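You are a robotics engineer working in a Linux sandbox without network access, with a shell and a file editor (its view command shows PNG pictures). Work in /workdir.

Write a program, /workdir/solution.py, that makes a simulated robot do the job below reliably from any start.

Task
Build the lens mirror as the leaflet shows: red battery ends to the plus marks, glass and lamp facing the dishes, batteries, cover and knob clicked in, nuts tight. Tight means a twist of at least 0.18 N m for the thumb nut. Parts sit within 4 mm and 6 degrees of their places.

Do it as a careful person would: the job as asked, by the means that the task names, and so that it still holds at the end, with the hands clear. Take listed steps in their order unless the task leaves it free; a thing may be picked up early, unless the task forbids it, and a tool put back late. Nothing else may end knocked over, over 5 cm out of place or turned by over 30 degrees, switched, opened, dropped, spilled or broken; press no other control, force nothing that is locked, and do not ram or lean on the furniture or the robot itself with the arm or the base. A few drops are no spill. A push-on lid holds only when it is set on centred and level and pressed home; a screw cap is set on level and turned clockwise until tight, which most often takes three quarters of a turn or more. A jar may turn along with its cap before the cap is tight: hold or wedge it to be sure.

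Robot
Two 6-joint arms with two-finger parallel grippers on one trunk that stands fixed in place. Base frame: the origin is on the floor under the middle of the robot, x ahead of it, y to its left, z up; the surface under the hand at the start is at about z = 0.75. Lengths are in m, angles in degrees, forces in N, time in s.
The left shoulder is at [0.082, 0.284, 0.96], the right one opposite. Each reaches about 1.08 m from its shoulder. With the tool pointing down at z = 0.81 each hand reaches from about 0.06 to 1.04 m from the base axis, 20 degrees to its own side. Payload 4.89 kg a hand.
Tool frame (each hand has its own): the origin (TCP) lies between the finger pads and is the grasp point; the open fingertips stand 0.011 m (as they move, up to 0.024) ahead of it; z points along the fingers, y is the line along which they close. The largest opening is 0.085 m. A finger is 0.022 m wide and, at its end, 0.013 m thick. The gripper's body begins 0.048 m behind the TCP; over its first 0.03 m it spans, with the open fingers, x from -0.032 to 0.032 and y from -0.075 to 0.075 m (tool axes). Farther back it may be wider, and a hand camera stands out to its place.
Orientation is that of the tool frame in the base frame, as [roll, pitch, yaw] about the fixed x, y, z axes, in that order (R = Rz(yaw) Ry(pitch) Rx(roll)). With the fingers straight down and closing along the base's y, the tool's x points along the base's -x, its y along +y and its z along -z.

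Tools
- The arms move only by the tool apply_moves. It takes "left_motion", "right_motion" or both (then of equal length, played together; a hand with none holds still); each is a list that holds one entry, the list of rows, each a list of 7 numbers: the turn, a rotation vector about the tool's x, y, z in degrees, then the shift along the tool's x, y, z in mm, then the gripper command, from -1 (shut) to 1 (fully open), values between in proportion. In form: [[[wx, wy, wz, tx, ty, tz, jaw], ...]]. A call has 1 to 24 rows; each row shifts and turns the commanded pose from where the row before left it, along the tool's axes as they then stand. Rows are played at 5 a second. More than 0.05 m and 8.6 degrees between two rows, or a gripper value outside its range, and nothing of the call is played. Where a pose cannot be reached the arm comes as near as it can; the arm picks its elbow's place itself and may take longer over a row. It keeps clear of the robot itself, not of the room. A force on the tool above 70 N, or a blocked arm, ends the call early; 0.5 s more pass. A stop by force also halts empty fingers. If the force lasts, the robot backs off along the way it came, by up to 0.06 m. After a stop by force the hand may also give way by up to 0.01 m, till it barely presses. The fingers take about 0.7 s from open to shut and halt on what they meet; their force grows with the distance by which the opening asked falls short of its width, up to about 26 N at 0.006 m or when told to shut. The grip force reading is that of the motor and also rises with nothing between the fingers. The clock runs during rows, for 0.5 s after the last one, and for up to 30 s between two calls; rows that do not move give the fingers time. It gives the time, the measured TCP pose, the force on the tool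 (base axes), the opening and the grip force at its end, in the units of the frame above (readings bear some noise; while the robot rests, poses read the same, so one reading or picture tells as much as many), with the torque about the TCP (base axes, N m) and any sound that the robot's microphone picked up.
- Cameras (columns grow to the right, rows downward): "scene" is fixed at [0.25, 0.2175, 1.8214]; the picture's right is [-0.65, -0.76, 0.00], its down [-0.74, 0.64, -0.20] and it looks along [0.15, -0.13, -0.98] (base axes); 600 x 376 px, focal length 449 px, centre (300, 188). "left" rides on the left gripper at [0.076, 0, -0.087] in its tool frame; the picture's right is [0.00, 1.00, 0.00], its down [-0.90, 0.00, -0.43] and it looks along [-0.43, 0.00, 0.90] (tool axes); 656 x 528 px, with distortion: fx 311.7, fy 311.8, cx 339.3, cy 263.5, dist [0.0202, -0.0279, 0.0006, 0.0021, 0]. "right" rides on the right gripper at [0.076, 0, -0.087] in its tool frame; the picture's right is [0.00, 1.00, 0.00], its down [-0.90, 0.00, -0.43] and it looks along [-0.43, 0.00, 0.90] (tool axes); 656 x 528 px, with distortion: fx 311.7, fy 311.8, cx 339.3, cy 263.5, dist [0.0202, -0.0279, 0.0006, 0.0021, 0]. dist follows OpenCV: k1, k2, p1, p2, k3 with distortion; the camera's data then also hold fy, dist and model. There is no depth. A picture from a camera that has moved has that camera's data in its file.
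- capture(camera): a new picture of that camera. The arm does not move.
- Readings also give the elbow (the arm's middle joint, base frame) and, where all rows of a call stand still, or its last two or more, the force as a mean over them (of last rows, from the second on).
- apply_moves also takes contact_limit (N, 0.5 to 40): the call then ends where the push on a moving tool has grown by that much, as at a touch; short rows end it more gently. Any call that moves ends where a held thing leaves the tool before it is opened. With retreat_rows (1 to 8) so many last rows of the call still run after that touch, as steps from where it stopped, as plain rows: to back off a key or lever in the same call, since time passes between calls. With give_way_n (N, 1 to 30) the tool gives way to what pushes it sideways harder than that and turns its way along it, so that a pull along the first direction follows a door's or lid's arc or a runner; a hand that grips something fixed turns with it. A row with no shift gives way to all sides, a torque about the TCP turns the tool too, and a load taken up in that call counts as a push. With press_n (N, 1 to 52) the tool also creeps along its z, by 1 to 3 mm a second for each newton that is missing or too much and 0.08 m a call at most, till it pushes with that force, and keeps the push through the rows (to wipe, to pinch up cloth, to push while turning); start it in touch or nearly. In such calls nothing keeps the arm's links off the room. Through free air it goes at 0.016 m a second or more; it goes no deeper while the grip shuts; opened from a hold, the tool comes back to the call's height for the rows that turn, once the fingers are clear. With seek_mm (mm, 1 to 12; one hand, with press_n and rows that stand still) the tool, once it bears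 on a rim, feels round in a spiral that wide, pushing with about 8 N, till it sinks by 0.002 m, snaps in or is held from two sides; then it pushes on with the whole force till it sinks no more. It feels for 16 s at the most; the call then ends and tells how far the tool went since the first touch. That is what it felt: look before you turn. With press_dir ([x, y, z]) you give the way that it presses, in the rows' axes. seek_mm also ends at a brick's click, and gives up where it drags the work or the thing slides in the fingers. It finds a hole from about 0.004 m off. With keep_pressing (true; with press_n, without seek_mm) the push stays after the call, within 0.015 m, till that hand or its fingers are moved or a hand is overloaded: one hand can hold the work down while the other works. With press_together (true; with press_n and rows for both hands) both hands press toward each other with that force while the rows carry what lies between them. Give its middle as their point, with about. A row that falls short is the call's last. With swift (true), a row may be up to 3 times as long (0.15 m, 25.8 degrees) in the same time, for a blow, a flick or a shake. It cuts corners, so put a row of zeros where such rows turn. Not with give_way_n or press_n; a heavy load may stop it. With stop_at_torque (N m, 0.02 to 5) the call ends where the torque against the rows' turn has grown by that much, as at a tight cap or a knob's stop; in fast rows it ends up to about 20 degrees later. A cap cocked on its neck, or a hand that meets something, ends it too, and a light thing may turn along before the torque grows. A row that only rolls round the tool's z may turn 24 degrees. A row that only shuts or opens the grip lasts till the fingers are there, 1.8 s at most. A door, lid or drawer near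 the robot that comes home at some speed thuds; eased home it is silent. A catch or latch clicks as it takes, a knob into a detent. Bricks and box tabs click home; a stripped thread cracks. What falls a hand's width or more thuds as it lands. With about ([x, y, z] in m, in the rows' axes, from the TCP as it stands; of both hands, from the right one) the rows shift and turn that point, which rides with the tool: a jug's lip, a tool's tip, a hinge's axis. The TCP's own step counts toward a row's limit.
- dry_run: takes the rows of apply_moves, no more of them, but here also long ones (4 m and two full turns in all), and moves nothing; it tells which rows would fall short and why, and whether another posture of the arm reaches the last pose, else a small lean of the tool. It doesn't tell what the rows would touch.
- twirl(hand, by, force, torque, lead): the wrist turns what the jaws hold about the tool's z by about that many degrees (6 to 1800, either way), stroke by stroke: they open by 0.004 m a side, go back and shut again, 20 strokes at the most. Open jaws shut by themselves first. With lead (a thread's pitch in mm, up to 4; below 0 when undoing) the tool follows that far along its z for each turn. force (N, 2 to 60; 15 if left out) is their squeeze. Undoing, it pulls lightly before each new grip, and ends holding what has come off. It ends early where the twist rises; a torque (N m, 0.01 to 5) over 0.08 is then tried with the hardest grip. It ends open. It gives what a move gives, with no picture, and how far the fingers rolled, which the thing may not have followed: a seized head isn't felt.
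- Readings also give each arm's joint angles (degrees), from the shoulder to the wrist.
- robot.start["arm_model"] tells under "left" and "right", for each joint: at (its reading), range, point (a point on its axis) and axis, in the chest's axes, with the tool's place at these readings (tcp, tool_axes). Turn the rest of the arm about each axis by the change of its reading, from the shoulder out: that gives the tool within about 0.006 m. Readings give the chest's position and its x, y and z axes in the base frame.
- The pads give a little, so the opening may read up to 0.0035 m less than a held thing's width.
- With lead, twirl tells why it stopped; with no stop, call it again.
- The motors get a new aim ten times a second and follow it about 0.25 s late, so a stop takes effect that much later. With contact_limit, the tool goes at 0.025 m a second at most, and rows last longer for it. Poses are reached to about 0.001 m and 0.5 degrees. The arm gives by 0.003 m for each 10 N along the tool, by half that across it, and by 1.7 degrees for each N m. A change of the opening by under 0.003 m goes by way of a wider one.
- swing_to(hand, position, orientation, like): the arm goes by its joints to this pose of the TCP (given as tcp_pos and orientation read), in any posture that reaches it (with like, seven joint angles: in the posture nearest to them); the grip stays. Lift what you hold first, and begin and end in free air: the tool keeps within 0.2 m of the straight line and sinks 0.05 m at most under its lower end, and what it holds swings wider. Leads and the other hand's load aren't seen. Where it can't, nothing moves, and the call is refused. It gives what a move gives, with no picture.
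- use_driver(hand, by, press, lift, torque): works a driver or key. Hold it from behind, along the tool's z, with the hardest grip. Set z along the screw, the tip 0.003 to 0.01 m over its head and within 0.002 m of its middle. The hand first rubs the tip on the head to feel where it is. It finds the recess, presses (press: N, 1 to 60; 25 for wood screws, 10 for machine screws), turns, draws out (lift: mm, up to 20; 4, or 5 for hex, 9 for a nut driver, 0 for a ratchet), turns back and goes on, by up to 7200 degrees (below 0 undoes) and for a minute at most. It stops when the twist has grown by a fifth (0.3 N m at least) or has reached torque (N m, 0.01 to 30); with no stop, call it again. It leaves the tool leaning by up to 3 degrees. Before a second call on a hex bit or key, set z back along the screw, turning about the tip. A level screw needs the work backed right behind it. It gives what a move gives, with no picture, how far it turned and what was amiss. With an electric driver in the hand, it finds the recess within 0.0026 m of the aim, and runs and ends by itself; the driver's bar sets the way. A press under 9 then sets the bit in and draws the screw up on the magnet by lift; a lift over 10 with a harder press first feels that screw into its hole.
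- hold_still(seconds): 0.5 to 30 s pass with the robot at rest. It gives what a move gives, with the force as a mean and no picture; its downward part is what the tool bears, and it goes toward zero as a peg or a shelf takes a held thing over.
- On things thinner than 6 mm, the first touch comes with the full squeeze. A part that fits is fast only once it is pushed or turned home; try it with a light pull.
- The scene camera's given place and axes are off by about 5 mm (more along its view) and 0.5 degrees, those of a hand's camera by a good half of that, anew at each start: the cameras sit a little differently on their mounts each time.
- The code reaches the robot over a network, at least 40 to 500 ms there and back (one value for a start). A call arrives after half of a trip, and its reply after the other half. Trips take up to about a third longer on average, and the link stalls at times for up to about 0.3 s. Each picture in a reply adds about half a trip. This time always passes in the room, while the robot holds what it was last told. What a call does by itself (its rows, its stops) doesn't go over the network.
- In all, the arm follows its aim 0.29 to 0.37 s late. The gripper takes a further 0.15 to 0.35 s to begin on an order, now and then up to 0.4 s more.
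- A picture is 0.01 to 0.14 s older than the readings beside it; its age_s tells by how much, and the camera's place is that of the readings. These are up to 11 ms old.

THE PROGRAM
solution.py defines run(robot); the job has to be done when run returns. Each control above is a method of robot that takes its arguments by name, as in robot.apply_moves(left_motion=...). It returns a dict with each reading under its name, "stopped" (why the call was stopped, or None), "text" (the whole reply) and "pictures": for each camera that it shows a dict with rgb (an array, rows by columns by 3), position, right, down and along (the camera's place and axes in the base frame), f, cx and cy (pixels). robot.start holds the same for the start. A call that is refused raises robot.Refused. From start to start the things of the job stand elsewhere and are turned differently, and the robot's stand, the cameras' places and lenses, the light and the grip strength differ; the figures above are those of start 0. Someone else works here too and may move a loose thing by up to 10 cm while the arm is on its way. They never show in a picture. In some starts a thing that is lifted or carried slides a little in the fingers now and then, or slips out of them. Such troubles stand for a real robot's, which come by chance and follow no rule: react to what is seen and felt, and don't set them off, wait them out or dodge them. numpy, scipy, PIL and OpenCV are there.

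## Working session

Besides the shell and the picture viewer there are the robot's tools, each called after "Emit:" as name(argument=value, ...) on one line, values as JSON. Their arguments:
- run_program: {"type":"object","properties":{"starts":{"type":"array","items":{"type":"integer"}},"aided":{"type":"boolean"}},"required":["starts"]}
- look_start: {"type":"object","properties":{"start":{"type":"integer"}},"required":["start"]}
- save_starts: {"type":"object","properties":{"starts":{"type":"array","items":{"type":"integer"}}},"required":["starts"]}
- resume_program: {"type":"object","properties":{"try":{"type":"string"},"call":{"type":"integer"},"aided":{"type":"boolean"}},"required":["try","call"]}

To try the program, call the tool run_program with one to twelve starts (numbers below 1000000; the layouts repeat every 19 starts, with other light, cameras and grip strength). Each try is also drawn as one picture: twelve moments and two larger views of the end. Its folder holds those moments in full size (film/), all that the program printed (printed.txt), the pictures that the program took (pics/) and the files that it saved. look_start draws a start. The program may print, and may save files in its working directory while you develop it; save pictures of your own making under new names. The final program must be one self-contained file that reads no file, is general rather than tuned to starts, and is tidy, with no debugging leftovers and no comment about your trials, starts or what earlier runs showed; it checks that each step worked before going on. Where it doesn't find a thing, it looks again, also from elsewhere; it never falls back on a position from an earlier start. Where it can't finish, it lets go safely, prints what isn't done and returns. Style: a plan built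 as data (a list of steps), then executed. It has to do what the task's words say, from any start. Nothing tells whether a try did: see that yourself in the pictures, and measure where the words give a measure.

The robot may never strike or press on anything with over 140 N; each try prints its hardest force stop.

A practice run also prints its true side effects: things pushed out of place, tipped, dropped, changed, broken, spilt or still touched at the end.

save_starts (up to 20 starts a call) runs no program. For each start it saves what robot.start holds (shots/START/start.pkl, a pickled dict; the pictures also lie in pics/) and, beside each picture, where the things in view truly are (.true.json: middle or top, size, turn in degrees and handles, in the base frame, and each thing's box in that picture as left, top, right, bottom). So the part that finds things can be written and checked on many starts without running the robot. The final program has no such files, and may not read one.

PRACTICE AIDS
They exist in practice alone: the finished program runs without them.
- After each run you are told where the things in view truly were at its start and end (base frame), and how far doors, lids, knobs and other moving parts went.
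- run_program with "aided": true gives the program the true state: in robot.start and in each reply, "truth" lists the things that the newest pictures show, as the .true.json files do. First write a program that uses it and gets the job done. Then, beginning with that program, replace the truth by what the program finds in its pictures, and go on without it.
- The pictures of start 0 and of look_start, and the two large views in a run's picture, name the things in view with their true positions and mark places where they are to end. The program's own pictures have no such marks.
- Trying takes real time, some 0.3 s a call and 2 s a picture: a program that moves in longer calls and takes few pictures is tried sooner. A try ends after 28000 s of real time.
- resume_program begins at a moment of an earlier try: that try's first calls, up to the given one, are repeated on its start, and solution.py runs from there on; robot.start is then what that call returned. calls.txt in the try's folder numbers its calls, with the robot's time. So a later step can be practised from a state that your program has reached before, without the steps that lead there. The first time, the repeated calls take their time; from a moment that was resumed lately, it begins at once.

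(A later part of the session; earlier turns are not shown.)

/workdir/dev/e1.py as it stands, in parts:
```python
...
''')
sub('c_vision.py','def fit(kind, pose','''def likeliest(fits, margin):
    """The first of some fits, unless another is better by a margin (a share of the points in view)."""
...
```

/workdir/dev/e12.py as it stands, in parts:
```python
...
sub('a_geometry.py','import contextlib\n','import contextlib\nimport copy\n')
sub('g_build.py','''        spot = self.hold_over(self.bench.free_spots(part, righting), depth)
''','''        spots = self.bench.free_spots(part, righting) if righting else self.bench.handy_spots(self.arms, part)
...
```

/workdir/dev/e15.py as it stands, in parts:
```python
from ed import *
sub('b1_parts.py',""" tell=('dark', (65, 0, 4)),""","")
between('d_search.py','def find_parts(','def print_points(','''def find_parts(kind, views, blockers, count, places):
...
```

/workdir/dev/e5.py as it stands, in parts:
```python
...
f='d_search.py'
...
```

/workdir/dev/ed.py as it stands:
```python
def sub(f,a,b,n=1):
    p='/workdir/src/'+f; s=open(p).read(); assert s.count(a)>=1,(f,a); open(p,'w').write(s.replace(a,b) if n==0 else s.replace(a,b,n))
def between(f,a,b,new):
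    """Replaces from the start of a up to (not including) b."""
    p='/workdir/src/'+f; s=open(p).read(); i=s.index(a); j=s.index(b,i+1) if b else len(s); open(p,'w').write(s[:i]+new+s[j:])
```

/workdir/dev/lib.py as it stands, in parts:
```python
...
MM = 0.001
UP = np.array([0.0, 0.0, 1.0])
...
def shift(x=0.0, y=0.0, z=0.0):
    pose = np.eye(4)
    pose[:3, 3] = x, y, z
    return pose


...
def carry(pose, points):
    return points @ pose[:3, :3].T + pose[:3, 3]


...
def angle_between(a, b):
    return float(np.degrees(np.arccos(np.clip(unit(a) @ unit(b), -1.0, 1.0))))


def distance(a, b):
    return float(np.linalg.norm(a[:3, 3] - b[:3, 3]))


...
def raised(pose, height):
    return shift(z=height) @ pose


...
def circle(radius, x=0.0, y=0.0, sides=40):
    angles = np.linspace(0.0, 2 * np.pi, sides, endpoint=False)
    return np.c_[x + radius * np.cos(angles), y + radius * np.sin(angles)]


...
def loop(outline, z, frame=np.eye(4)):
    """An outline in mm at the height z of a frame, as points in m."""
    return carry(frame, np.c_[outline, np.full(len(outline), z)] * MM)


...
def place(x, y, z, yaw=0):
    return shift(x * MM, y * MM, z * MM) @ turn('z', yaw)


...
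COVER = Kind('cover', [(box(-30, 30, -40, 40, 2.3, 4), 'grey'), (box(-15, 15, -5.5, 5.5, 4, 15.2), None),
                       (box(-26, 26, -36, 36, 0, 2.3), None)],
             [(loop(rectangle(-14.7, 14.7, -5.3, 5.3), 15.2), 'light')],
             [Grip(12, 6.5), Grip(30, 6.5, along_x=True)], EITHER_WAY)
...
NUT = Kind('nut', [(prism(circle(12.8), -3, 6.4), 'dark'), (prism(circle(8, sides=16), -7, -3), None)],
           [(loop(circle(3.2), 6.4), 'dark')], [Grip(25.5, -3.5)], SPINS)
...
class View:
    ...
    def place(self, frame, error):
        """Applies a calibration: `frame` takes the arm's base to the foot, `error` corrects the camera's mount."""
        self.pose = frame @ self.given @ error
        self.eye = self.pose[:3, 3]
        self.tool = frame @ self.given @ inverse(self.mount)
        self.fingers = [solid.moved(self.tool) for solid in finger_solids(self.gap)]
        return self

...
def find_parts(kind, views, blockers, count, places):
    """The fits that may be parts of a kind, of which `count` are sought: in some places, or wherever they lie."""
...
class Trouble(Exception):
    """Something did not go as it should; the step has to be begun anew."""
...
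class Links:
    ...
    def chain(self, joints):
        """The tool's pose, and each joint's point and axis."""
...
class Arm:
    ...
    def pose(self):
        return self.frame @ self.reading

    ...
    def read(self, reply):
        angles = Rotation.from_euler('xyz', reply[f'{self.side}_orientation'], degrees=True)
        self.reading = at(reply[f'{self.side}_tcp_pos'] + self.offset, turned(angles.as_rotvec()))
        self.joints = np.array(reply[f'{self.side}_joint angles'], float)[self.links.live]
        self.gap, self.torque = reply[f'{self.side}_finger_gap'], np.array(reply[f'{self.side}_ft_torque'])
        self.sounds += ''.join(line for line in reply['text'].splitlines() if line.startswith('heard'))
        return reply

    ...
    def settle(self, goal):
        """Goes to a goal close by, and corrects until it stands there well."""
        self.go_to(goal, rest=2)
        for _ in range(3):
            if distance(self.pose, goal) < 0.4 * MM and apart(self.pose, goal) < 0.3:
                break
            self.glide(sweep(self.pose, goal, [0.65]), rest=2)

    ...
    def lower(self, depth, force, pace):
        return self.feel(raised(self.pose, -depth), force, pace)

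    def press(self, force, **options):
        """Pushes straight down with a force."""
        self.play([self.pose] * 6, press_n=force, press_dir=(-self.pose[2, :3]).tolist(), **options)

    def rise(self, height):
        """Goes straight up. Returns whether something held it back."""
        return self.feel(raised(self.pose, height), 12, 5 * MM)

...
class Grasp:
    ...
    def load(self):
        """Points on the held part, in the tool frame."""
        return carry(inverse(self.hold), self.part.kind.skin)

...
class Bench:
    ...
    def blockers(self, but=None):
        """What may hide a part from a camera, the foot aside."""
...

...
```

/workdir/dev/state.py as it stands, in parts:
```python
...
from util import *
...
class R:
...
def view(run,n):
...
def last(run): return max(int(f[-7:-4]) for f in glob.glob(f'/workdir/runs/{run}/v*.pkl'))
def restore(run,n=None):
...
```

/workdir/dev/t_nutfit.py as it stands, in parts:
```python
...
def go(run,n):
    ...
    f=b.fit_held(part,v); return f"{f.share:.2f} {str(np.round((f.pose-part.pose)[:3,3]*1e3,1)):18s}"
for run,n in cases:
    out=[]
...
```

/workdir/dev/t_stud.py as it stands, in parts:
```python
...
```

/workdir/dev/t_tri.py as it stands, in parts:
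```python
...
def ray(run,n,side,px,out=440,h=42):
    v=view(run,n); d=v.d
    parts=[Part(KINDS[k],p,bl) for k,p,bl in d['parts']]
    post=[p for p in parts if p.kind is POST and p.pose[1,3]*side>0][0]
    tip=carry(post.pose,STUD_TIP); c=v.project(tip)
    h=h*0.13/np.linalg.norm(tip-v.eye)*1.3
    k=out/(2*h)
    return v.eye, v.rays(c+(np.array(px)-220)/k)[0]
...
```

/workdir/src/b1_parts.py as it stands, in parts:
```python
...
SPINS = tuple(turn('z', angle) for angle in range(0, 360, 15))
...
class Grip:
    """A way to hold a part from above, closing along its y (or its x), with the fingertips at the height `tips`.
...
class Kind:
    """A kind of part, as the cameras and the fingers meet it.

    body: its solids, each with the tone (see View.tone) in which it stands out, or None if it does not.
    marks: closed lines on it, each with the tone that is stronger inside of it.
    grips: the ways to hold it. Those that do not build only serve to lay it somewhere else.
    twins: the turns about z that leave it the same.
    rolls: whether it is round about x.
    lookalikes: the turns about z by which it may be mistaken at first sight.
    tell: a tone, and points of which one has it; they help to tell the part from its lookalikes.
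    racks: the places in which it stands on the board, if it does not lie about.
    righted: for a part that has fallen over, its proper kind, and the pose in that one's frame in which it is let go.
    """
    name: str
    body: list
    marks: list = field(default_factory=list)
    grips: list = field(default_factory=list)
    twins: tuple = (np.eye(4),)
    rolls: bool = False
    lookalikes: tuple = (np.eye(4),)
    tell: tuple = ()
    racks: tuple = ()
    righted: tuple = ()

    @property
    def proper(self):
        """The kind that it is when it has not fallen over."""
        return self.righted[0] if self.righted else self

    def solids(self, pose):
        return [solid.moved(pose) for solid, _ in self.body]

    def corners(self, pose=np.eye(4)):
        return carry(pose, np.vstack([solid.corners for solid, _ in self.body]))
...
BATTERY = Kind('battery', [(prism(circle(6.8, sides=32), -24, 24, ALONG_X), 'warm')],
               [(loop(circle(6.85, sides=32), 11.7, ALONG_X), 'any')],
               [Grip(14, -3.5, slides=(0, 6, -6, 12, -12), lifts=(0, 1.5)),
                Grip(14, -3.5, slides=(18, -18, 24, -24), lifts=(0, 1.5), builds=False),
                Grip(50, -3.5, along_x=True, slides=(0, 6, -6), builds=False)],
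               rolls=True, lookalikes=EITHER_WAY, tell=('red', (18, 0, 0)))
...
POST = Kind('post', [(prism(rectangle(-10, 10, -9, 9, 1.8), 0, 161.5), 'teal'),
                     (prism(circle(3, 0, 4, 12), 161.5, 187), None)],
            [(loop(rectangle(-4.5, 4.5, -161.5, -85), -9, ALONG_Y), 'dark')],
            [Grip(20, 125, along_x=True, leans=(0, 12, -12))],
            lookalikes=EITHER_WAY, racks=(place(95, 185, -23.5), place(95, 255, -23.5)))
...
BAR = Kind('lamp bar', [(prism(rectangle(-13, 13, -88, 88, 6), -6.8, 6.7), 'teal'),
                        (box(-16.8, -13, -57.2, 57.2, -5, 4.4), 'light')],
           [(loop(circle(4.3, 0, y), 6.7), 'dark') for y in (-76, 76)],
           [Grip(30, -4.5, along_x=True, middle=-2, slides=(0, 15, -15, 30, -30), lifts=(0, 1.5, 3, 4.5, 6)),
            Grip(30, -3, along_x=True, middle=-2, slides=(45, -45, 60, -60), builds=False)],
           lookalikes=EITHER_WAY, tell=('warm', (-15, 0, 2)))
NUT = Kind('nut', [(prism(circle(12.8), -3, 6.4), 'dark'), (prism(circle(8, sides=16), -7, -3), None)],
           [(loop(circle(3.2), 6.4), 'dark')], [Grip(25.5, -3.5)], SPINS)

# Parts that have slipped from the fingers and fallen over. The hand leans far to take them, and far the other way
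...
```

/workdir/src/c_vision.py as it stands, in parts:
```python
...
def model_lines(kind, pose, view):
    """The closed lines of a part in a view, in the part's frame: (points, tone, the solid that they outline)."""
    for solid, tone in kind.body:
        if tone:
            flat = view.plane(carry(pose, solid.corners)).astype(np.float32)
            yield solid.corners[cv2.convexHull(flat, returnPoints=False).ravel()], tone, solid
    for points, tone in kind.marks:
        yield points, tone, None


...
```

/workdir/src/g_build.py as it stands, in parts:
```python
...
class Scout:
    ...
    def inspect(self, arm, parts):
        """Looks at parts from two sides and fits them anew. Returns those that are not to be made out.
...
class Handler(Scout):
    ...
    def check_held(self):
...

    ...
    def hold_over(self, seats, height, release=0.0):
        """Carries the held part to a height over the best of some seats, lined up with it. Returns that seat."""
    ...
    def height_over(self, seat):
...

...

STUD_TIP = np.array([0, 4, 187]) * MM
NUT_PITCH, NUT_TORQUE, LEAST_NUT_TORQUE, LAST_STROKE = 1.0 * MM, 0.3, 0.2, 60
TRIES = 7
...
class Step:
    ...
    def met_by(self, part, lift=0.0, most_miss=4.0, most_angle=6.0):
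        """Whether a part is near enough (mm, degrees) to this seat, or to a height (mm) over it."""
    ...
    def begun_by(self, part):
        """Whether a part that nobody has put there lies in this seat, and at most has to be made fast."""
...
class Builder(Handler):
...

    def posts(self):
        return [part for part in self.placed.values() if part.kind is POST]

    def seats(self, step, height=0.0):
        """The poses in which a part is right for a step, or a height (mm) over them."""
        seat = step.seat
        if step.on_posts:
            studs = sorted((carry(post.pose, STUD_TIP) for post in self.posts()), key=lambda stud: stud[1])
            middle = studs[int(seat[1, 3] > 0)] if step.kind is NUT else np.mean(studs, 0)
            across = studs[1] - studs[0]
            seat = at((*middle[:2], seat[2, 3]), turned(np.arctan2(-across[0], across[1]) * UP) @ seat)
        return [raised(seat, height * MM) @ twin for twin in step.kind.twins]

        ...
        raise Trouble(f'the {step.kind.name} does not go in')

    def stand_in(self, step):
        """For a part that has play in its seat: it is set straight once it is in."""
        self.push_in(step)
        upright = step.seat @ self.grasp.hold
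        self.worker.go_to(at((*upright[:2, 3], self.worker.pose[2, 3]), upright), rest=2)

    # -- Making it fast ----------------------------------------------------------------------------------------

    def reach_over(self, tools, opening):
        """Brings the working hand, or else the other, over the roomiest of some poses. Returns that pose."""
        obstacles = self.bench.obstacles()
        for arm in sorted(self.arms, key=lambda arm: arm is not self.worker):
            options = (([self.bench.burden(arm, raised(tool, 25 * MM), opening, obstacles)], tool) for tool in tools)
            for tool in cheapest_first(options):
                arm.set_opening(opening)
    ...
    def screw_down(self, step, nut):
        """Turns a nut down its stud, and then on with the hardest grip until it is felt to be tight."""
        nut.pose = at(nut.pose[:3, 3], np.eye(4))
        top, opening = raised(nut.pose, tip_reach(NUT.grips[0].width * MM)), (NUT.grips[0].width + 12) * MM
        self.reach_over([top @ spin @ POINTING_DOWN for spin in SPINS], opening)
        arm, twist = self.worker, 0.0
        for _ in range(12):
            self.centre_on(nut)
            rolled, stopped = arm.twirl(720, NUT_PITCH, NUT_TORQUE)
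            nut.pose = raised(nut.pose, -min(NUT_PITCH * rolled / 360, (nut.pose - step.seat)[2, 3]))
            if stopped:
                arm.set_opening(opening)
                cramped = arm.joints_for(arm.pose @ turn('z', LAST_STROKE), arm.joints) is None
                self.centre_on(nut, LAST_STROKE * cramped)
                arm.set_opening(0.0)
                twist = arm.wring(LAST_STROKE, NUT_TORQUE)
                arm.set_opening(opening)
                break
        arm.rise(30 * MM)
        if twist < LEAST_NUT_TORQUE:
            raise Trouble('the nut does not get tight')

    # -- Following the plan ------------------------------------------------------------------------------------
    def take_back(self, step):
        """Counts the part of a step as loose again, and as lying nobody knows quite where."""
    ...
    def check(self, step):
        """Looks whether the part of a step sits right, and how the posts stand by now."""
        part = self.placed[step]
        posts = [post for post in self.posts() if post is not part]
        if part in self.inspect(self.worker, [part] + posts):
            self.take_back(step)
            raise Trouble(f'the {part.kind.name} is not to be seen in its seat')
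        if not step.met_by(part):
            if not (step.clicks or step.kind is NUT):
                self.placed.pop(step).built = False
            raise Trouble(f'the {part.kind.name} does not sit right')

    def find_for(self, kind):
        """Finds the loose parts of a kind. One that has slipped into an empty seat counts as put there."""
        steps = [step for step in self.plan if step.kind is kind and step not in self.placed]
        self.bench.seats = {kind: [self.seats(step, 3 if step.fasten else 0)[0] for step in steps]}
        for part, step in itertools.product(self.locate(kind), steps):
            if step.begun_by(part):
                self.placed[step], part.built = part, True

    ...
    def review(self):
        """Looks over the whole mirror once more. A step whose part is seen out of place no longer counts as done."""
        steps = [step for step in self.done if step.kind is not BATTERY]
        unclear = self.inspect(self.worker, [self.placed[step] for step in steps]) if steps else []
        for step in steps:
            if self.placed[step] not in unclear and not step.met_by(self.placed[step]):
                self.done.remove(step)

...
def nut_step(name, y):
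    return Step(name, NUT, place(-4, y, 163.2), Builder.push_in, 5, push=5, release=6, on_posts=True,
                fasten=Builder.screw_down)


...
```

View /workdir/tmp/a.png

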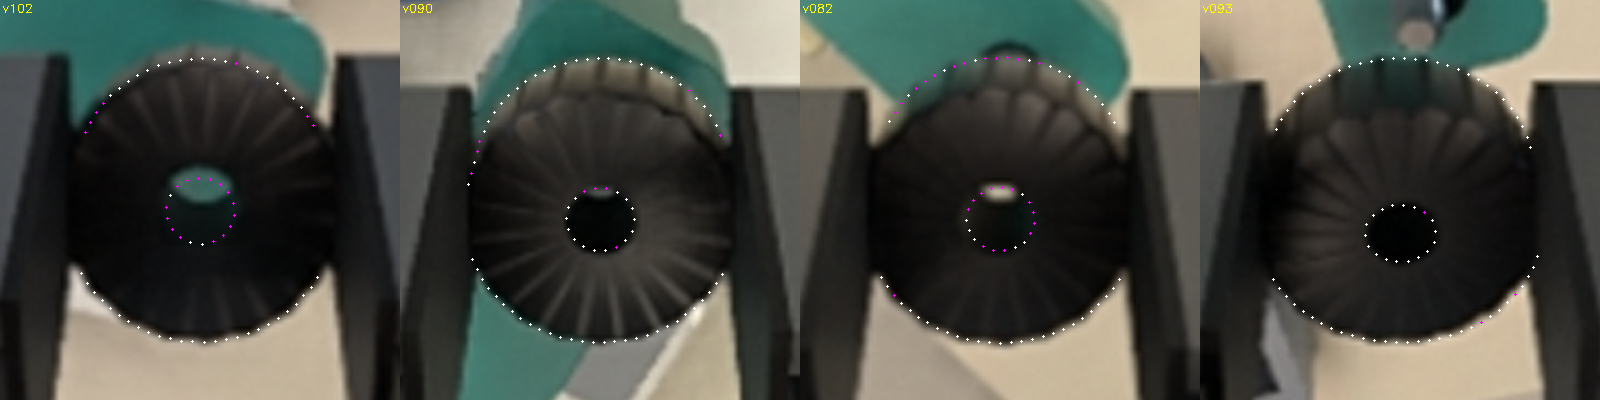

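```bash
cd /workdir/dev; python - <<'EOF'
s=open('t_nutfit.py').read()
i=s.index('for run,n in cases:')
s=s[:i]+'''
hole=NUT.marks[0]
rows=[]
for run,n in cases+[('018_start37',90),('018_start37',91),('018_start36',84),('018_start31',83)]:
    out=[]
    for tone,marks in [('dark',[hole]),('dark',[hole,(loop(circle(12.8),6.4),'dark')]),('dark',[hole,(loop(circle(12.8),6.4),'dark'),(loop(circle(12.8),-3),'any')]),('dark',[(hole[0],'any'),(loop(circle(12.6),6.4),'any')])]:
        NUT.body[0]=(NUT.body[0][0],tone); NUT.marks=marks; out.append(go(run,n))
    rows.append([float(o[:4]) for o in out])
    if min(rows[-1])<0.8 or run[-2:]=='36': print(run[-2:],n,' | '.join(out),flush=True)
print(np.mean(rows,0),np.min(rows,0))
'''
open('t_nutfit2.py','w').write(s)
EOF
python t_nutfit2.py; cat t_stock.py; sed -n 808,832p ../runs/018_start37/trace.txt | cut -c1-200
```

```text
19 79 0.89 [-0.5 -0.4 -0.1]   | 0.65 [-0.3 -0.4 -0.1]   | 0.74 [-0.5 -0.4 -0.2]   | 0.83 [-0.4 -0.4 -0.1]  
19 89 0.99 [ 0.6 -0.2 -0. ]   | 0.77 [ 0.6 -0.2 -0. ]   | 0.80 [ 0.6 -0.2 -0.1]   | 0.88 [ 0.6 -0.2  0. ]  
21 75 0.86 [-0.2  0.3  0. ]   | 0.74 [-0.3  0.3  0.1]   | 0.76 [-0.3  0.3  0.1]   | 0.85 [-0.3  0.4  0.1]  
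21 85 0.76 [0.1 0.1 0.1]      | 0.65 [0.2 0.1 0.1]      | 0.69 [0.2 0.2 0.1]      | 0.74 [0.2 0.1 0.1]     
22 85 0.83 [ 0.2 -0.1 -1. ]   | 0.62 [-0.3  0.1 -0.1]   | 0.64 [-0.3  0.  -0.2]   | 0.71 [-0.2  0.1 -0.1]  
24 77 0.68 [-0.5 -0.1 -0. ]   | 0.70 [-0.4 -0.1  0. ]   | 0.69 [-0.4 -0.1  0. ]   | 0.73 [-0.5 -0.1  0. ]  
24 87 0.70 [ 0.1 -0.1  0. ]   | 0.51 [ 0.  -0.1 -0. ]   | 0.60 [ 0.  -0.1  0. ]   | 0.73 [-0.  -0.1  0.1]  
26 105 0.88 [-0.1  0.  -0. ]   | 0.79 [-0.2 -0.  -0.1]   | 0.81 [-0.2  0.  -0. ]   | 0.88 [-0.2  0.  -0. ]  
26 115 0.94 [0.3 0.2 0.1]      | 0.77 [0.3 0.2 0.1]      | 0.79 [0.3 0.2 0.1]      | 0.89 [0.3 0.2 0.1]     
27 85 0.78 [ 0.   0.5 -0.2]   | 0.65 [ 0.   0.7 -0.2]   | 0.67 [ 0.   0.6 -0.2]   | 0.79 [-0.   0.7 -0.1]  
28 75 0.95 [-0.1  0.  -0.1]   | 0.79 [-0.1  0.1 -0.1]   | 0.81 [-0.1  0.1 -0.1]   | 0.90 [-0.1  0.1 -0. ]  
28 85 0.48 [-0.6 -0.3  0.1]   | 0.35 [-0.6 -0.3  0.1]   | 0.46 [-0.5 -0.3  0.2]   | 0.58 [-0.7 -0.3  0.2]  
30 75 0.69 [ 0.2  0.  -0. ]   | 0.70 [0.3 0.  0. ]      | 0.70 [0.3 0.  0.1]      | 0.77 [ 0.1 -0.   0. ]  
30 85 0.73 [-0.2  0.2 -0.1]   | 0.68 [-0.2  0.2 -0. ]   | 0.67 [-0.2  0.2 -0. ]   | 0.71 [-0.2  0.2  0. ]  
31 82 0.96 [-0.5 -0.1  0.1]   | 0.78 [-0.5 -0.1  0.1]   | 0.81 [-0.5 -0.1  0.1]   | 0.84 [-0.5 -0.1  0.2]  
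31 92 0.89 [0.2 0.2 0.2]      | 0.75 [0.2 0.1 0.3]      | 0.78 [0.1 0.1 0.3]      | 0.88 [0.3 0.3 0.2]     
31 102 0.69 [ 1.1  0.3 -4.7]   | 0.68 [-0.3  0.  -0. ]   | 0.62 [-0.2  0.1 -0. ]   | 0.72 [-0.2  0.   0.1]  
32 81 0.90 [ 0.  -0.1 -0. ]   | 0.72 [ 0.  -0.1 -0.1]   | 0.76 [ 0.  -0.1 -0.1]   | 0.88 [-0.  -0.1 -0. ]  
33 82 0.70 [-2.3 -2.1 -3.3]   | 0.56 [-0.8 -0.5  0.2]   | 0.63 [-0.7 -0.4  0.3]   | 0.65 [-0.9 -0.7  0.1]  
34 76 0.93 [-0.1 -0.2  0. ]   | 0.78 [-0.1 -0.2  0. ]   | 0.79 [-0.1 -0.2  0. ]   | 0.88 [-0.1 -0.2  0.1]  
34 86 0.63 [-0.1 -0.1 -0. ]   | 0.62 [-0.1 -0.1 -0. ]   | 0.64 [-0.1 -0.1 -0.1]   | 0.73 [-0.1 -0.1  0.1]  
35 81 0.79 [ 0.5  0.3 -0. ]   | 0.76 [ 0.3  0.1 -0.5]   | 0.74 [0.6 0.3 0. ]      | 0.78 [0.6 0.4 0.4]     
35 91 0.89 [-0.1 -0.1 -0.1]   | 0.76 [-0.  0. -0.]      | 0.76 [-0.1 -0.  -0.1]   | 0.81 [-0. -0.  0.]     
36 73 0.95 [ 0.3 -0.  -0.1]   | 0.80 [ 0.2 -0.1 -0.1]   | 0.81 [ 0.2 -0.1 -0.1]   | 0.93 [ 0.3 -0.  -0.1]  
36 83 0.85 [-0.7 -0.3  0. ]   | 0.71 [-0.7 -0.3  0. ]   | 0.72 [-0.7 -0.3 -0. ]   | 0.85 [-0.7 -0.3  0.1]  
36 93 0.96 [ 0.2 -0.2  2.1]   | 0.63 [0.5 1.1 0.3]      | 0.69 [0.5 0.9 0.3]      | 0.71 [0.4 1.1 0.2]     
37 89 0.70 [ 0.1 -0.1  0. ]   | 0.70 [ 0.1 -0.   0.1]   | 0.73 [0.1 0.  0.1]      | 0.72 [ 0.2 -0.1  0.1]  
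38 76 0.90 [-0.  -0.1 -0.2]   | 0.72 [-0.  -0.1 -0.2]   | 0.77 [-0.1 -0.2 -0.3]   | 0.78 [-0.  -0.1 -0.1]  
40 75 0.93 [0.3 0.2 0. ]      | 0.77 [0.3 0.2 0. ]      | 0.79 [0.3 0.2 0. ]      | 0.83 [0.3 0.2 0.1]     
40 85 0.81 [ 0.4 -0.6  0.1]   | 0.77 [ 0.5 -0.6  0.1]   | 0.73 [ 0.4 -0.6  0.1]   | 0.85 [ 0.5 -0.6  0.1]  
41 75 0.96 [ 0.2 -0.1 -0. ]   | 0.79 [ 0.2 -0.1 -0. ]   | 0.81 [ 0.2 -0.1 -0.1]   | 0.93 [ 0.2 -0.1  0. ]  
41 85 0.74 [-0.   0.  -0.1]   | 0.70 [-0.1 -0.  -0. ]   | 0.72 [-0.  -0.  -0.1]   | 0.76 [-0.  0.  0.]     
42 103 0.85 [-0.1  0.   0. ]   | 0.69 [-0.1  0.  -0. ]   | 0.70 [-0.  0.  0.]      | 0.80 [-0.1  0.   0. ]  
42 113 0.85 [-0.7 -0.8  0.2]   | 0.72 [-0.8 -0.9  0.2]   | 0.73 [-0.7 -0.7  0.4]   | 0.76 [-0.8 -0.9  0.3]  
37 90 0.82 [ 0.9 -1.6 -3.1]   | 0.68 [-0.   0.1  0.1]   | 0.72 [-0.1  0.2  0.2]   | 0.70 [ 0.1 -0.   0. ]  
37 91 0.76 [ 0. -0. -0.]      | 0.68 [ 0.  -0.  -0.1]   | 0.64 [ 0.  -0.  -0.1]   | 0.79 [-0.   0.   0.1]  
36 84 0.71 [-0.  0. -0.]      | 0.64 [-0.1  0.  -0. ]   | 0.68 [0.2 0.1 0.2]      | 0.75 [0.  0.  0.1]     
31 83 0.75 [-0. -0.  0.]      | 0.69 [-0.1 -0.  -0. ]   | 0.68 [ 0.  -0.1  0.1]   | 0.70 [-0.  -0.   0.1]  
[0.86169811 0.73283019 0.75377358 0.82169811] [0.48 0.35 0.46 0.58]
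from state import *
for s in sys.argv[1:]:
    run='012_start'+s
    n=int([l for l in open(f'/workdir/runs/{run}/trace.txt').read().split('STOCK')[0].split('\n') if 'pic v' in l][-1].split('pic v')[1][:3])
    b=restore(run,n+1); old=b.bench.parts; V=[view(run,i) for i in range(1,n+1)]
    C={}
    for i in range(n+1,last(run)+1):
        d=pickle.load(open(f'/workdir/runs/{run}/v{i:03d}.pkl','rb')); C.setdefault(d['side'],(d['frame'],d['error']))
    for v in V: v.place(*C[v.d['side']])
    b.bench.parts=[]; t=time.time(); b.take_stock(V)
    print(s,len(old),len(b.bench.parts),round(time.time()-t),[(p.kind.name,round(min([distance(p.pose,o.pose) for o in old if o.kind is p.kind]+[1])*1e3,1)) for p in b.bench.parts if min([distance(p.pose,o.pose) for o in old if o.kind is p.kind]+[1])>0.0006],flush=True)
[680 1339]    . l apply 3  [-1.6, 73.4, 199.3] [180.0, -12.1, 120.0] f [0.2, 0.0, -0.7] tz 0.01 gap 0.0261 
[681 1340]    . l apply 3  [-2.2, 74.1, 199.4] [180.0, -12.1, 120.0] f [-0.7, 0.7, -0.1] tz 0.01 gap 0.0261 
[682 1340]    pic v090 left drift 0.17
[682 1340]   FIT nut ['v090'] 1.5 [79] [52] 0.66 [-3.4,76.7,177.3] [0.4,0.4,-15.1] moved [0.1,-0.0,-0.0] [0.2,0.1,0.0] 
[682 1340]   HELD 0.82 [78] [-2.6,75.1,174.2] [0.5,0.4,-15.1] 0.1 
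[682 1340]   HOLD slid 3.7 [0.4,-0.5,25.1] [-180.0,-11.5,135.0] frame [472.9,-120.3,784.3] [0.0,0.0,0.0]
[683 1342]    . l apply 3  [-2.2, 75.7, 202.3] [-179.7, -11.0, 119.4] f [-0.1, 0.6, 0.0] tz 0.01 gap 0.0261 
[684 1343]    . l apply 3  [-2.8, 74.8, 202.2] [180.0, -11.6, 119.8] f [-0.5, 0.0, -0.8] tz -0.01 gap 0.0261 
[685 1344]    . l apply 3  [-2.0, 75.7, 202.2] [180.0, -11.6, 119.8] f [0.3, -0.5, -0.3] tz 0.02 gap 0.0261 
[686 1346]    . l apply 3  [-3.0, 75.0, 202.2] [179.9, -11.1, 119.8] f [-0.2, 1.5, -0.6] tz 0.0 gap 0.0261 
[687 1346]    pic v091 left drift 0.32
[687 1346]   FIT nut ['v091'] 1.5 [79] [60] 0.76 [-3.3,75.6,177.3] [-0.1,-0.3,-15.2] moved [0.0,-0.0,-0.0] [0.1,0.0,0.0] 
[687 1346]   HELD 0.76 [79] [-3.3,75.6,177.3] [-0.1,-0.3,-15.2] 0.1 
[687 1346]   HOLD slid 0.1 [0.4,-0.5,25.1] [-180.0,-11.4,135.0] frame [472.9,-120.3,784.3] [0.0,0.0,0.0]
[688 1347]    . l apply 3  [-2.2, 75.7, 203.1] [-180.0, -11.6, 119.8] f [0.1, -0.9, -0.6] tz -0.03 gap 0.0261 
[689 1349]    . l apply 3  [-2.6, 76.5, 202.3] [-180.0, -11.6, 119.8] f [0.2, 0.2, -0.7] tz -0.02 gap 0.0261 
[690 1350]    . l apply 3  [-3.1, 75.5, 202.2] [179.9, -11.1, 119.8] f [-0.2, 1.0, 1.1] tz -0.02 gap 0.0261 
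[691 1351]    . l apply 3  [-3.1, 75.4, 202.1] [179.9, -11.1, 119.8] f [0.3, 0.2, 0.5] tz -0.01 gap 0.0261 
[692 1354]    . l apply 11 {'contact_limit': 2.5} [-1.9, 75.8, 192.7] [-179.6, -11.4, 120.2] f [0.2, 0.8, -0.2] tz 0.01 gap 0.0261 
[692 1354]   height -1.64
[693 1356]    . l apply 2 {'contact_limit': 4} [-1.9, 75.7, 192.8] [-179.6, -11.4, 120.2] f [-0.1, -0.2, -0.3] tz 0.0 gap 0.0261 
[694 1357]    . l apply 6 {'press_n': 5} [-2.1, 75.4, 191.5] [-179.8, -11.4, 120.2] f [-0.1, -0.4, 4.2] tz -0.04 gap 0.0261 
[694 1357]   height -2.84
[694 1357]   height -2.84
[695 1360]    . l apply 1  [-2.0, 75.3, 191.5] [-179.7, -11.4, 120.2] f [0.6, -0.1, -0.9] tz -0.04 gap 0.0308 
```

```bash
cd /workdir/dev; cat > t_nutsurvey.py <<'EOF'
from state import *
hole=NUT.marks[0]
for r in sorted(glob.glob('/workdir/runs/01[78]_start*'))[int(sys.argv[1])::2]:
    run=r.split('/')[-1]
    n=int([l for l in open(f'{r}/trace.txt').read().split('STOCK')[0].split('\n') if 'pic v' in l][-1].split('pic v')[1][:3])
    b=restore(run,n+1); old=b.bench.parts; V=[view(run,i) for i in range(1,n+1)]
    C={}
    for i in range(n+1,last(run)+1):
        d=pickle.load(open(f'{r}/v{i:03d}.pkl','rb')); C.setdefault(d['side'],(d['frame'],d['error']))
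    for v in V: v.place(*C[v.d['side']])
    b.bench.parts=[p for p in old if p.kind.proper is not NUT and p.kind is not COVER]; nuts=[p for p in old if p.kind is NUT]
    out=[]
    for marks in ([hole],[(hole[0],'any'),(loop(circle(12.6),6.4),'any')]):
        NUT.marks=marks
        F=sorted(find_parts(NUT,V,b.bench.blockers(),2,[]),key=lambda f:-f.score)
        out.append(' '.join(f"{f.share:.2f}/{min(distance(f.pose,o.pose) for o in nuts)*1e3:.1f}/{angle_between(f.pose[:3,2],UP):.0f}" for f in F).ljust(45))
    print(run[-2:],' | '.join(out),flush=True)
EOF
python t_nutsurvey.py 0 > ../tmp/s0.txt & python t_nutsurvey.py 1 > ../tmp/s1.txt; wait; sort ../tmp/s0.txt ../tmp/s1.txt
```

```text
19 0.97/0.0/2 0.90/0.0/2                         | 0.92/0.2/1 0.88/0.2/2                        
20 0.97/0.0/1 0.97/0.0/4                         | 0.92/0.1/2 0.95/0.6/1 0.57/609.4/36 0.52/649.3/7
21 0.93/0.0/1 0.86/0.0/7                         | 0.86/0.1/1 0.84/0.2/1 0.64/250.7/45          
22 0.91/0.0/4 0.94/0.0/2                         | 0.90/0.3/2 0.87/0.2/2 0.70/82.0/31           
23 0.98/0.0/1 1.00/0.0/2 0.52/430.3/20 0.52/77.7/34 | 0.95/0.1/1 0.90/0.0/1 0.57/402.9/16 0.51/432.0/40
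24 0.96/0.0/3 0.86/0.0/4                         | 0.89/0.2/1 0.81/0.2/3 0.51/710.0/7           
25 0.99/0.0/2 1.00/0.0/2                         | 0.93/0.1/1 0.94/0.1/1 0.56/761.0/14          
26 0.99/0.0/2 1.00/0.0/2                         | 0.89/0.1/2 0.94/0.3/1                        
27 0.94/0.0/3 0.98/0.0/3                         | 0.88/0.2/1 0.89/0.2/1 0.53/594.3/27          
28 0.93/0.0/1 0.95/0.0/3                         | 0.89/0.1/1 0.88/0.2/0 0.52/461.7/8           
29 0.98/0.0/2 1.00/0.0/1 0.51/636.7/19           | 0.92/0.1/0 0.94/0.2/2 0.56/227.4/9           
30 1.00/0.0/3 0.97/0.0/3 0.54/798.1/24           | 0.93/0.1/2 0.88/0.1/3 0.53/799.1/37 0.52/822.8/17
31 0.91/0.0/38 0.98/0.0/3                        | 0.86/0.0/37 0.92/0.2/2 0.56/677.5/24         
32 0.95/0.0/1 0.99/0.0/3                         | 0.85/0.1/1 0.82/1.4/41 0.58/583.7/17         
33 0.87/0.0/2 0.99/0.0/3                         | 0.88/0.3/1 0.91/0.2/4 0.80/116.7/30          
34 0.93/0.0/1 0.98/0.0/4                         | 0.87/0.2/2 0.91/0.1/2 0.52/792.9/21          
35 0.95/0.0/1 0.99/0.0/3                         | 0.86/0.1/1 0.93/0.2/1 0.59/275.2/40 0.54/336.7/44
36 0.93/0.0/1 0.99/0.0/1                         | 0.86/0.1/2 0.94/0.1/0 0.65/206.5/29 0.58/582.8/17
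37 0.99/0.0/2 0.96/0.0/9 0.55/594.1/11           | 0.93/0.1/0 0.85/0.3/6 0.51/625.8/45          
38 0.98/0.0/2 0.87/0.0/1                         | 0.94/0.1/0 0.86/0.2/1                        
39 0.98/0.0/1 1.00/0.0/1                         | 0.93/0.1/1 0.93/0.3/4                        
40 0.93/0.0/2 0.93/0.0/6                         | 0.88/0.2/1 0.87/0.2/2 0.51/251.7/25          
41 0.96/0.0/3 1.00/0.0/2                         | 0.91/0.2/1 0.94/0.2/0 0.68/81.7/33           
42 0.98/0.0/1 0.99/0.0/2                         | 0.96/0.1/1 0.91/0.1/1                        
```

```bash
cd /workdir/dev; python - <<'EOF'
from ed import *
sub('b1_parts.py',"""    marks: closed lines on it, each with the tone that is stronger inside of it.
""","""    marks: closed lines on it, each with the tone that is stronger inside of it.
    details: more such lines, which show only from close by.
""")
sub('b1_parts.py',"""    grips: the ways to hold it. Those that do not build only serve to lay it somewhere else.
""","""    grips: the ways to hold it. Those that do not build only serve to lay it somewhere else.
""")
sub('b1_parts.py',"""    righted: tuple = ()

""","""    righted: tuple = ()
    details: tuple = ()

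""")
sub('b1_parts.py',"""    details: more such lines, which show only from close by.
""","")
sub('b1_parts.py',"""in which it is let go.
    \"\"\"""","""in which it is let go.
    details: marks that show only from close by.
    \"\"\"""")
sub('b1_parts.py',"""[Grip(25.5, -3.5)], SPINS)
""","""[Grip(25.5, -3.5)], SPINS, details=((loop(circle(12.6), 6.4), 'any'),))
""")
sub('c_vision.py',"""    for points, tone in kind.marks:
""","""    for points, tone in itertools.chain(kind.marks, kind.details if distance(view.pose, pose) < 0.15 else ()):
""")
sub('g_build.py',"""STUD_TIP = np.array([0, 4, 187]) * MM
""","""STUDS = {POST: np.array([[0, 4, 187]]) * MM, BAR: np.array([[0, -76, 0], [0, 76, 0]]) * MM}
DABS = [place(5, 0, 0), np.eye(4)] + [shift(*reach * MM * spin[:2, 0])
                                      for reach, spins in ((1.8, SPINS[::4]), (3.2, SPINS[2::4])) for spin in spins]
""")
between('g_build.py',"    def posts(self):","    def seats(",'''    def guides(self):
        """The parts that show where the posts' studs are: the lamp bar once it lies on them, else the posts."""
        bars, posts = ([part for part in self.placed.values() if part.kind is kind] for kind in (BAR, POST))
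        return bars or posts

''')
sub('g_build.py',"""            studs = sorted((carry(post.pose, STUD_TIP) for post in self.posts()), key=lambda stud: stud[1])
""","""            studs = [stud for part in self.guides() for stud in carry(part.pose, STUDS[part.kind])]
            studs.sort(key=lambda stud: stud[1])
""")
sub('g_build.py',"""    # -- Making it fast --""",'''    def dab_on(self, step):
        """For a nut, which would drag its stud along if it felt for the way in.

        It is first let down beside its bore, to feel how high the stud's tip is. Then it is let down at the aim,
        and further and further round it, until it sinks below that height.
        """
        arm, hover = self.worker, (step.entry + 3) * MM
        seat, heights = self.hold_over(self.seats(step, step.release), hover), []
        for dab in DABS:
            arm.settle(dab @ raised(seat, hover) @ self.grasp.hold)
            arm.lower(14 * MM, 2.5, 1 * MM)
            arm.press(step.push)
            self.check_held()
            heights.append(self.height_over(seat))
            if 2.5 * MM < max(heights) - heights[-1] < 7 * MM:
                self.grasp.hold = raised(self.grasp.hold, heights[-1])
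                return
            hover = max(heights) + 4 * MM
            arm.rise(hover - heights[-1])
        raise Trouble('the nut does not go on its stud')

    # -- Making it fast --''')
sub('g_build.py',"Builder.push_in, 5, push=5, release=6","Builder.dab_on, 5, push=5, release=6")
sub('g_build.py',"""            nut.pose = raised(nut.pose, -min(NUT_PITCH * rolled / 360, (nut.pose - step.seat)[2, 3]))
""","""            nut.pose = raised(nut.pose, -min(NUT_PITCH * rolled / 360, (nut.pose - step.seat)[2, 3]))
            if arm.gap < opening / 2:
                break
""")
sub('g_build.py',"""        if twist < LEAST_NUT_TORQUE:
""","""        if twist < LEAST_NUT_TORQUE:
            self.check(step)
""")
between('g_build.py','''        """Looks whether the part of a step sits right''',"    def find_for(",'''        """Looks whether the part of a step sits right, and where the studs are by now."""
        part = self.placed[step]
        if part in self.inspect(self.worker, [part] + [guide for guide in self.guides() if guide is not part]):
            self.take_back(step)
            raise Trouble(f'the {part.kind.name} is not to be seen in its seat')
        if not step.met_by(part):
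            if not (step.clicks or step.begun_by(part)):
                self.placed.pop(step).built = False
            raise Trouble(f'the {part.kind.name} does not sit right')

''')
sub('g_build.py','''        """Looks over the whole mirror once more. A step whose part is seen out of place no longer counts as done."""
        steps = [step for step in self.done if step.kind is not BATTERY]
''','''        """Looks once more at the parts that are not covered. One that is seen out of place no longer counts as done."""
        steps = [step for step in self.done if step.kind not in (BATTERY, POST)]
''')
EOF
sed -i 's/STUD_TIP/STUDS[POST][0]/' t_stud.py t_tri.py; python build.py trace.py; awk 'length>120{print FILENAME": "FNR}' ../src/*.py
python - <<'EOF'
s=open('/workdir/dev/t_nutfit.py').read()
i=s.index('for run,n in cases:')
s=s[:i]+'''
rows=[]
for run,n in cases+[('018_start37',90),('018_start37',91),('018_start36',84),('018_start31',83)]:
    o=go(run,n); rows.append(float(o[:4]))
    if rows[-1]<0.75 or run[-2:]=='36' or abs(float(o.split()[-1].strip(']') or o.split()[-2]))>0.5: print(run[-2:],n,o,flush=True)
print(np.mean(rows,0),np.min(rows,0))
'''
open('/workdir/dev/t_nutfit2.py','w').write(s)
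EOF
python t_nutfit2.py; cat build.py; cat practice1.py | head -40
```

```text
22 85 0.70 [-0.2  0.1 -0.1]  
24 77 0.73 [-0.5 -0.1  0. ]  
24 87 0.73 [-0.  -0.1  0.1]  
28 85 0.58 [-0.7 -0.4  0.2]  
30 75 0.74 [ 0.1 -0.   0. ]  
30 85 0.69 [-0.1  0.2  0. ]  
31 102 0.65 [-0.2  0.   0.2]  
33 82 0.64 [-1.  -0.7  0.1]  
34 86 0.68 [-0.  -0.1  0. ]  
36 73 0.93 [ 0.3 -0.  -0.1]  
36 83 0.85 [-0.7 -0.3  0.1]  
36 93 0.71 [0.4 1.1 0.2]     
37 89 0.71 [ 0.1 -0.1  0.1]  
41 85 0.74 [-0.  0.  0.]     
37 90 0.68 [ 0.1 -0.   0. ]  
36 84 0.75 [0.  0.  0.1]     
31 83 0.71 [-0.  -0.   0.1]  
0.8173584905660376 0.58
import glob,sys
src=''.join(open(f).read() for f in sorted(glob.glob('/workdir/src/*.py')))
open('/workdir/dev/lib.py','w').write(src)
if len(sys.argv)>1:
    open('/workdir/solution.py','w').write(src.rstrip('\n')+'\n'+''.join(open(f).read() for f in sys.argv[1:] if f!='final'))
_SEED = 0; _ROUNDS = [(NUT, 120, 30), (MIRROR, 12, 20)]
```

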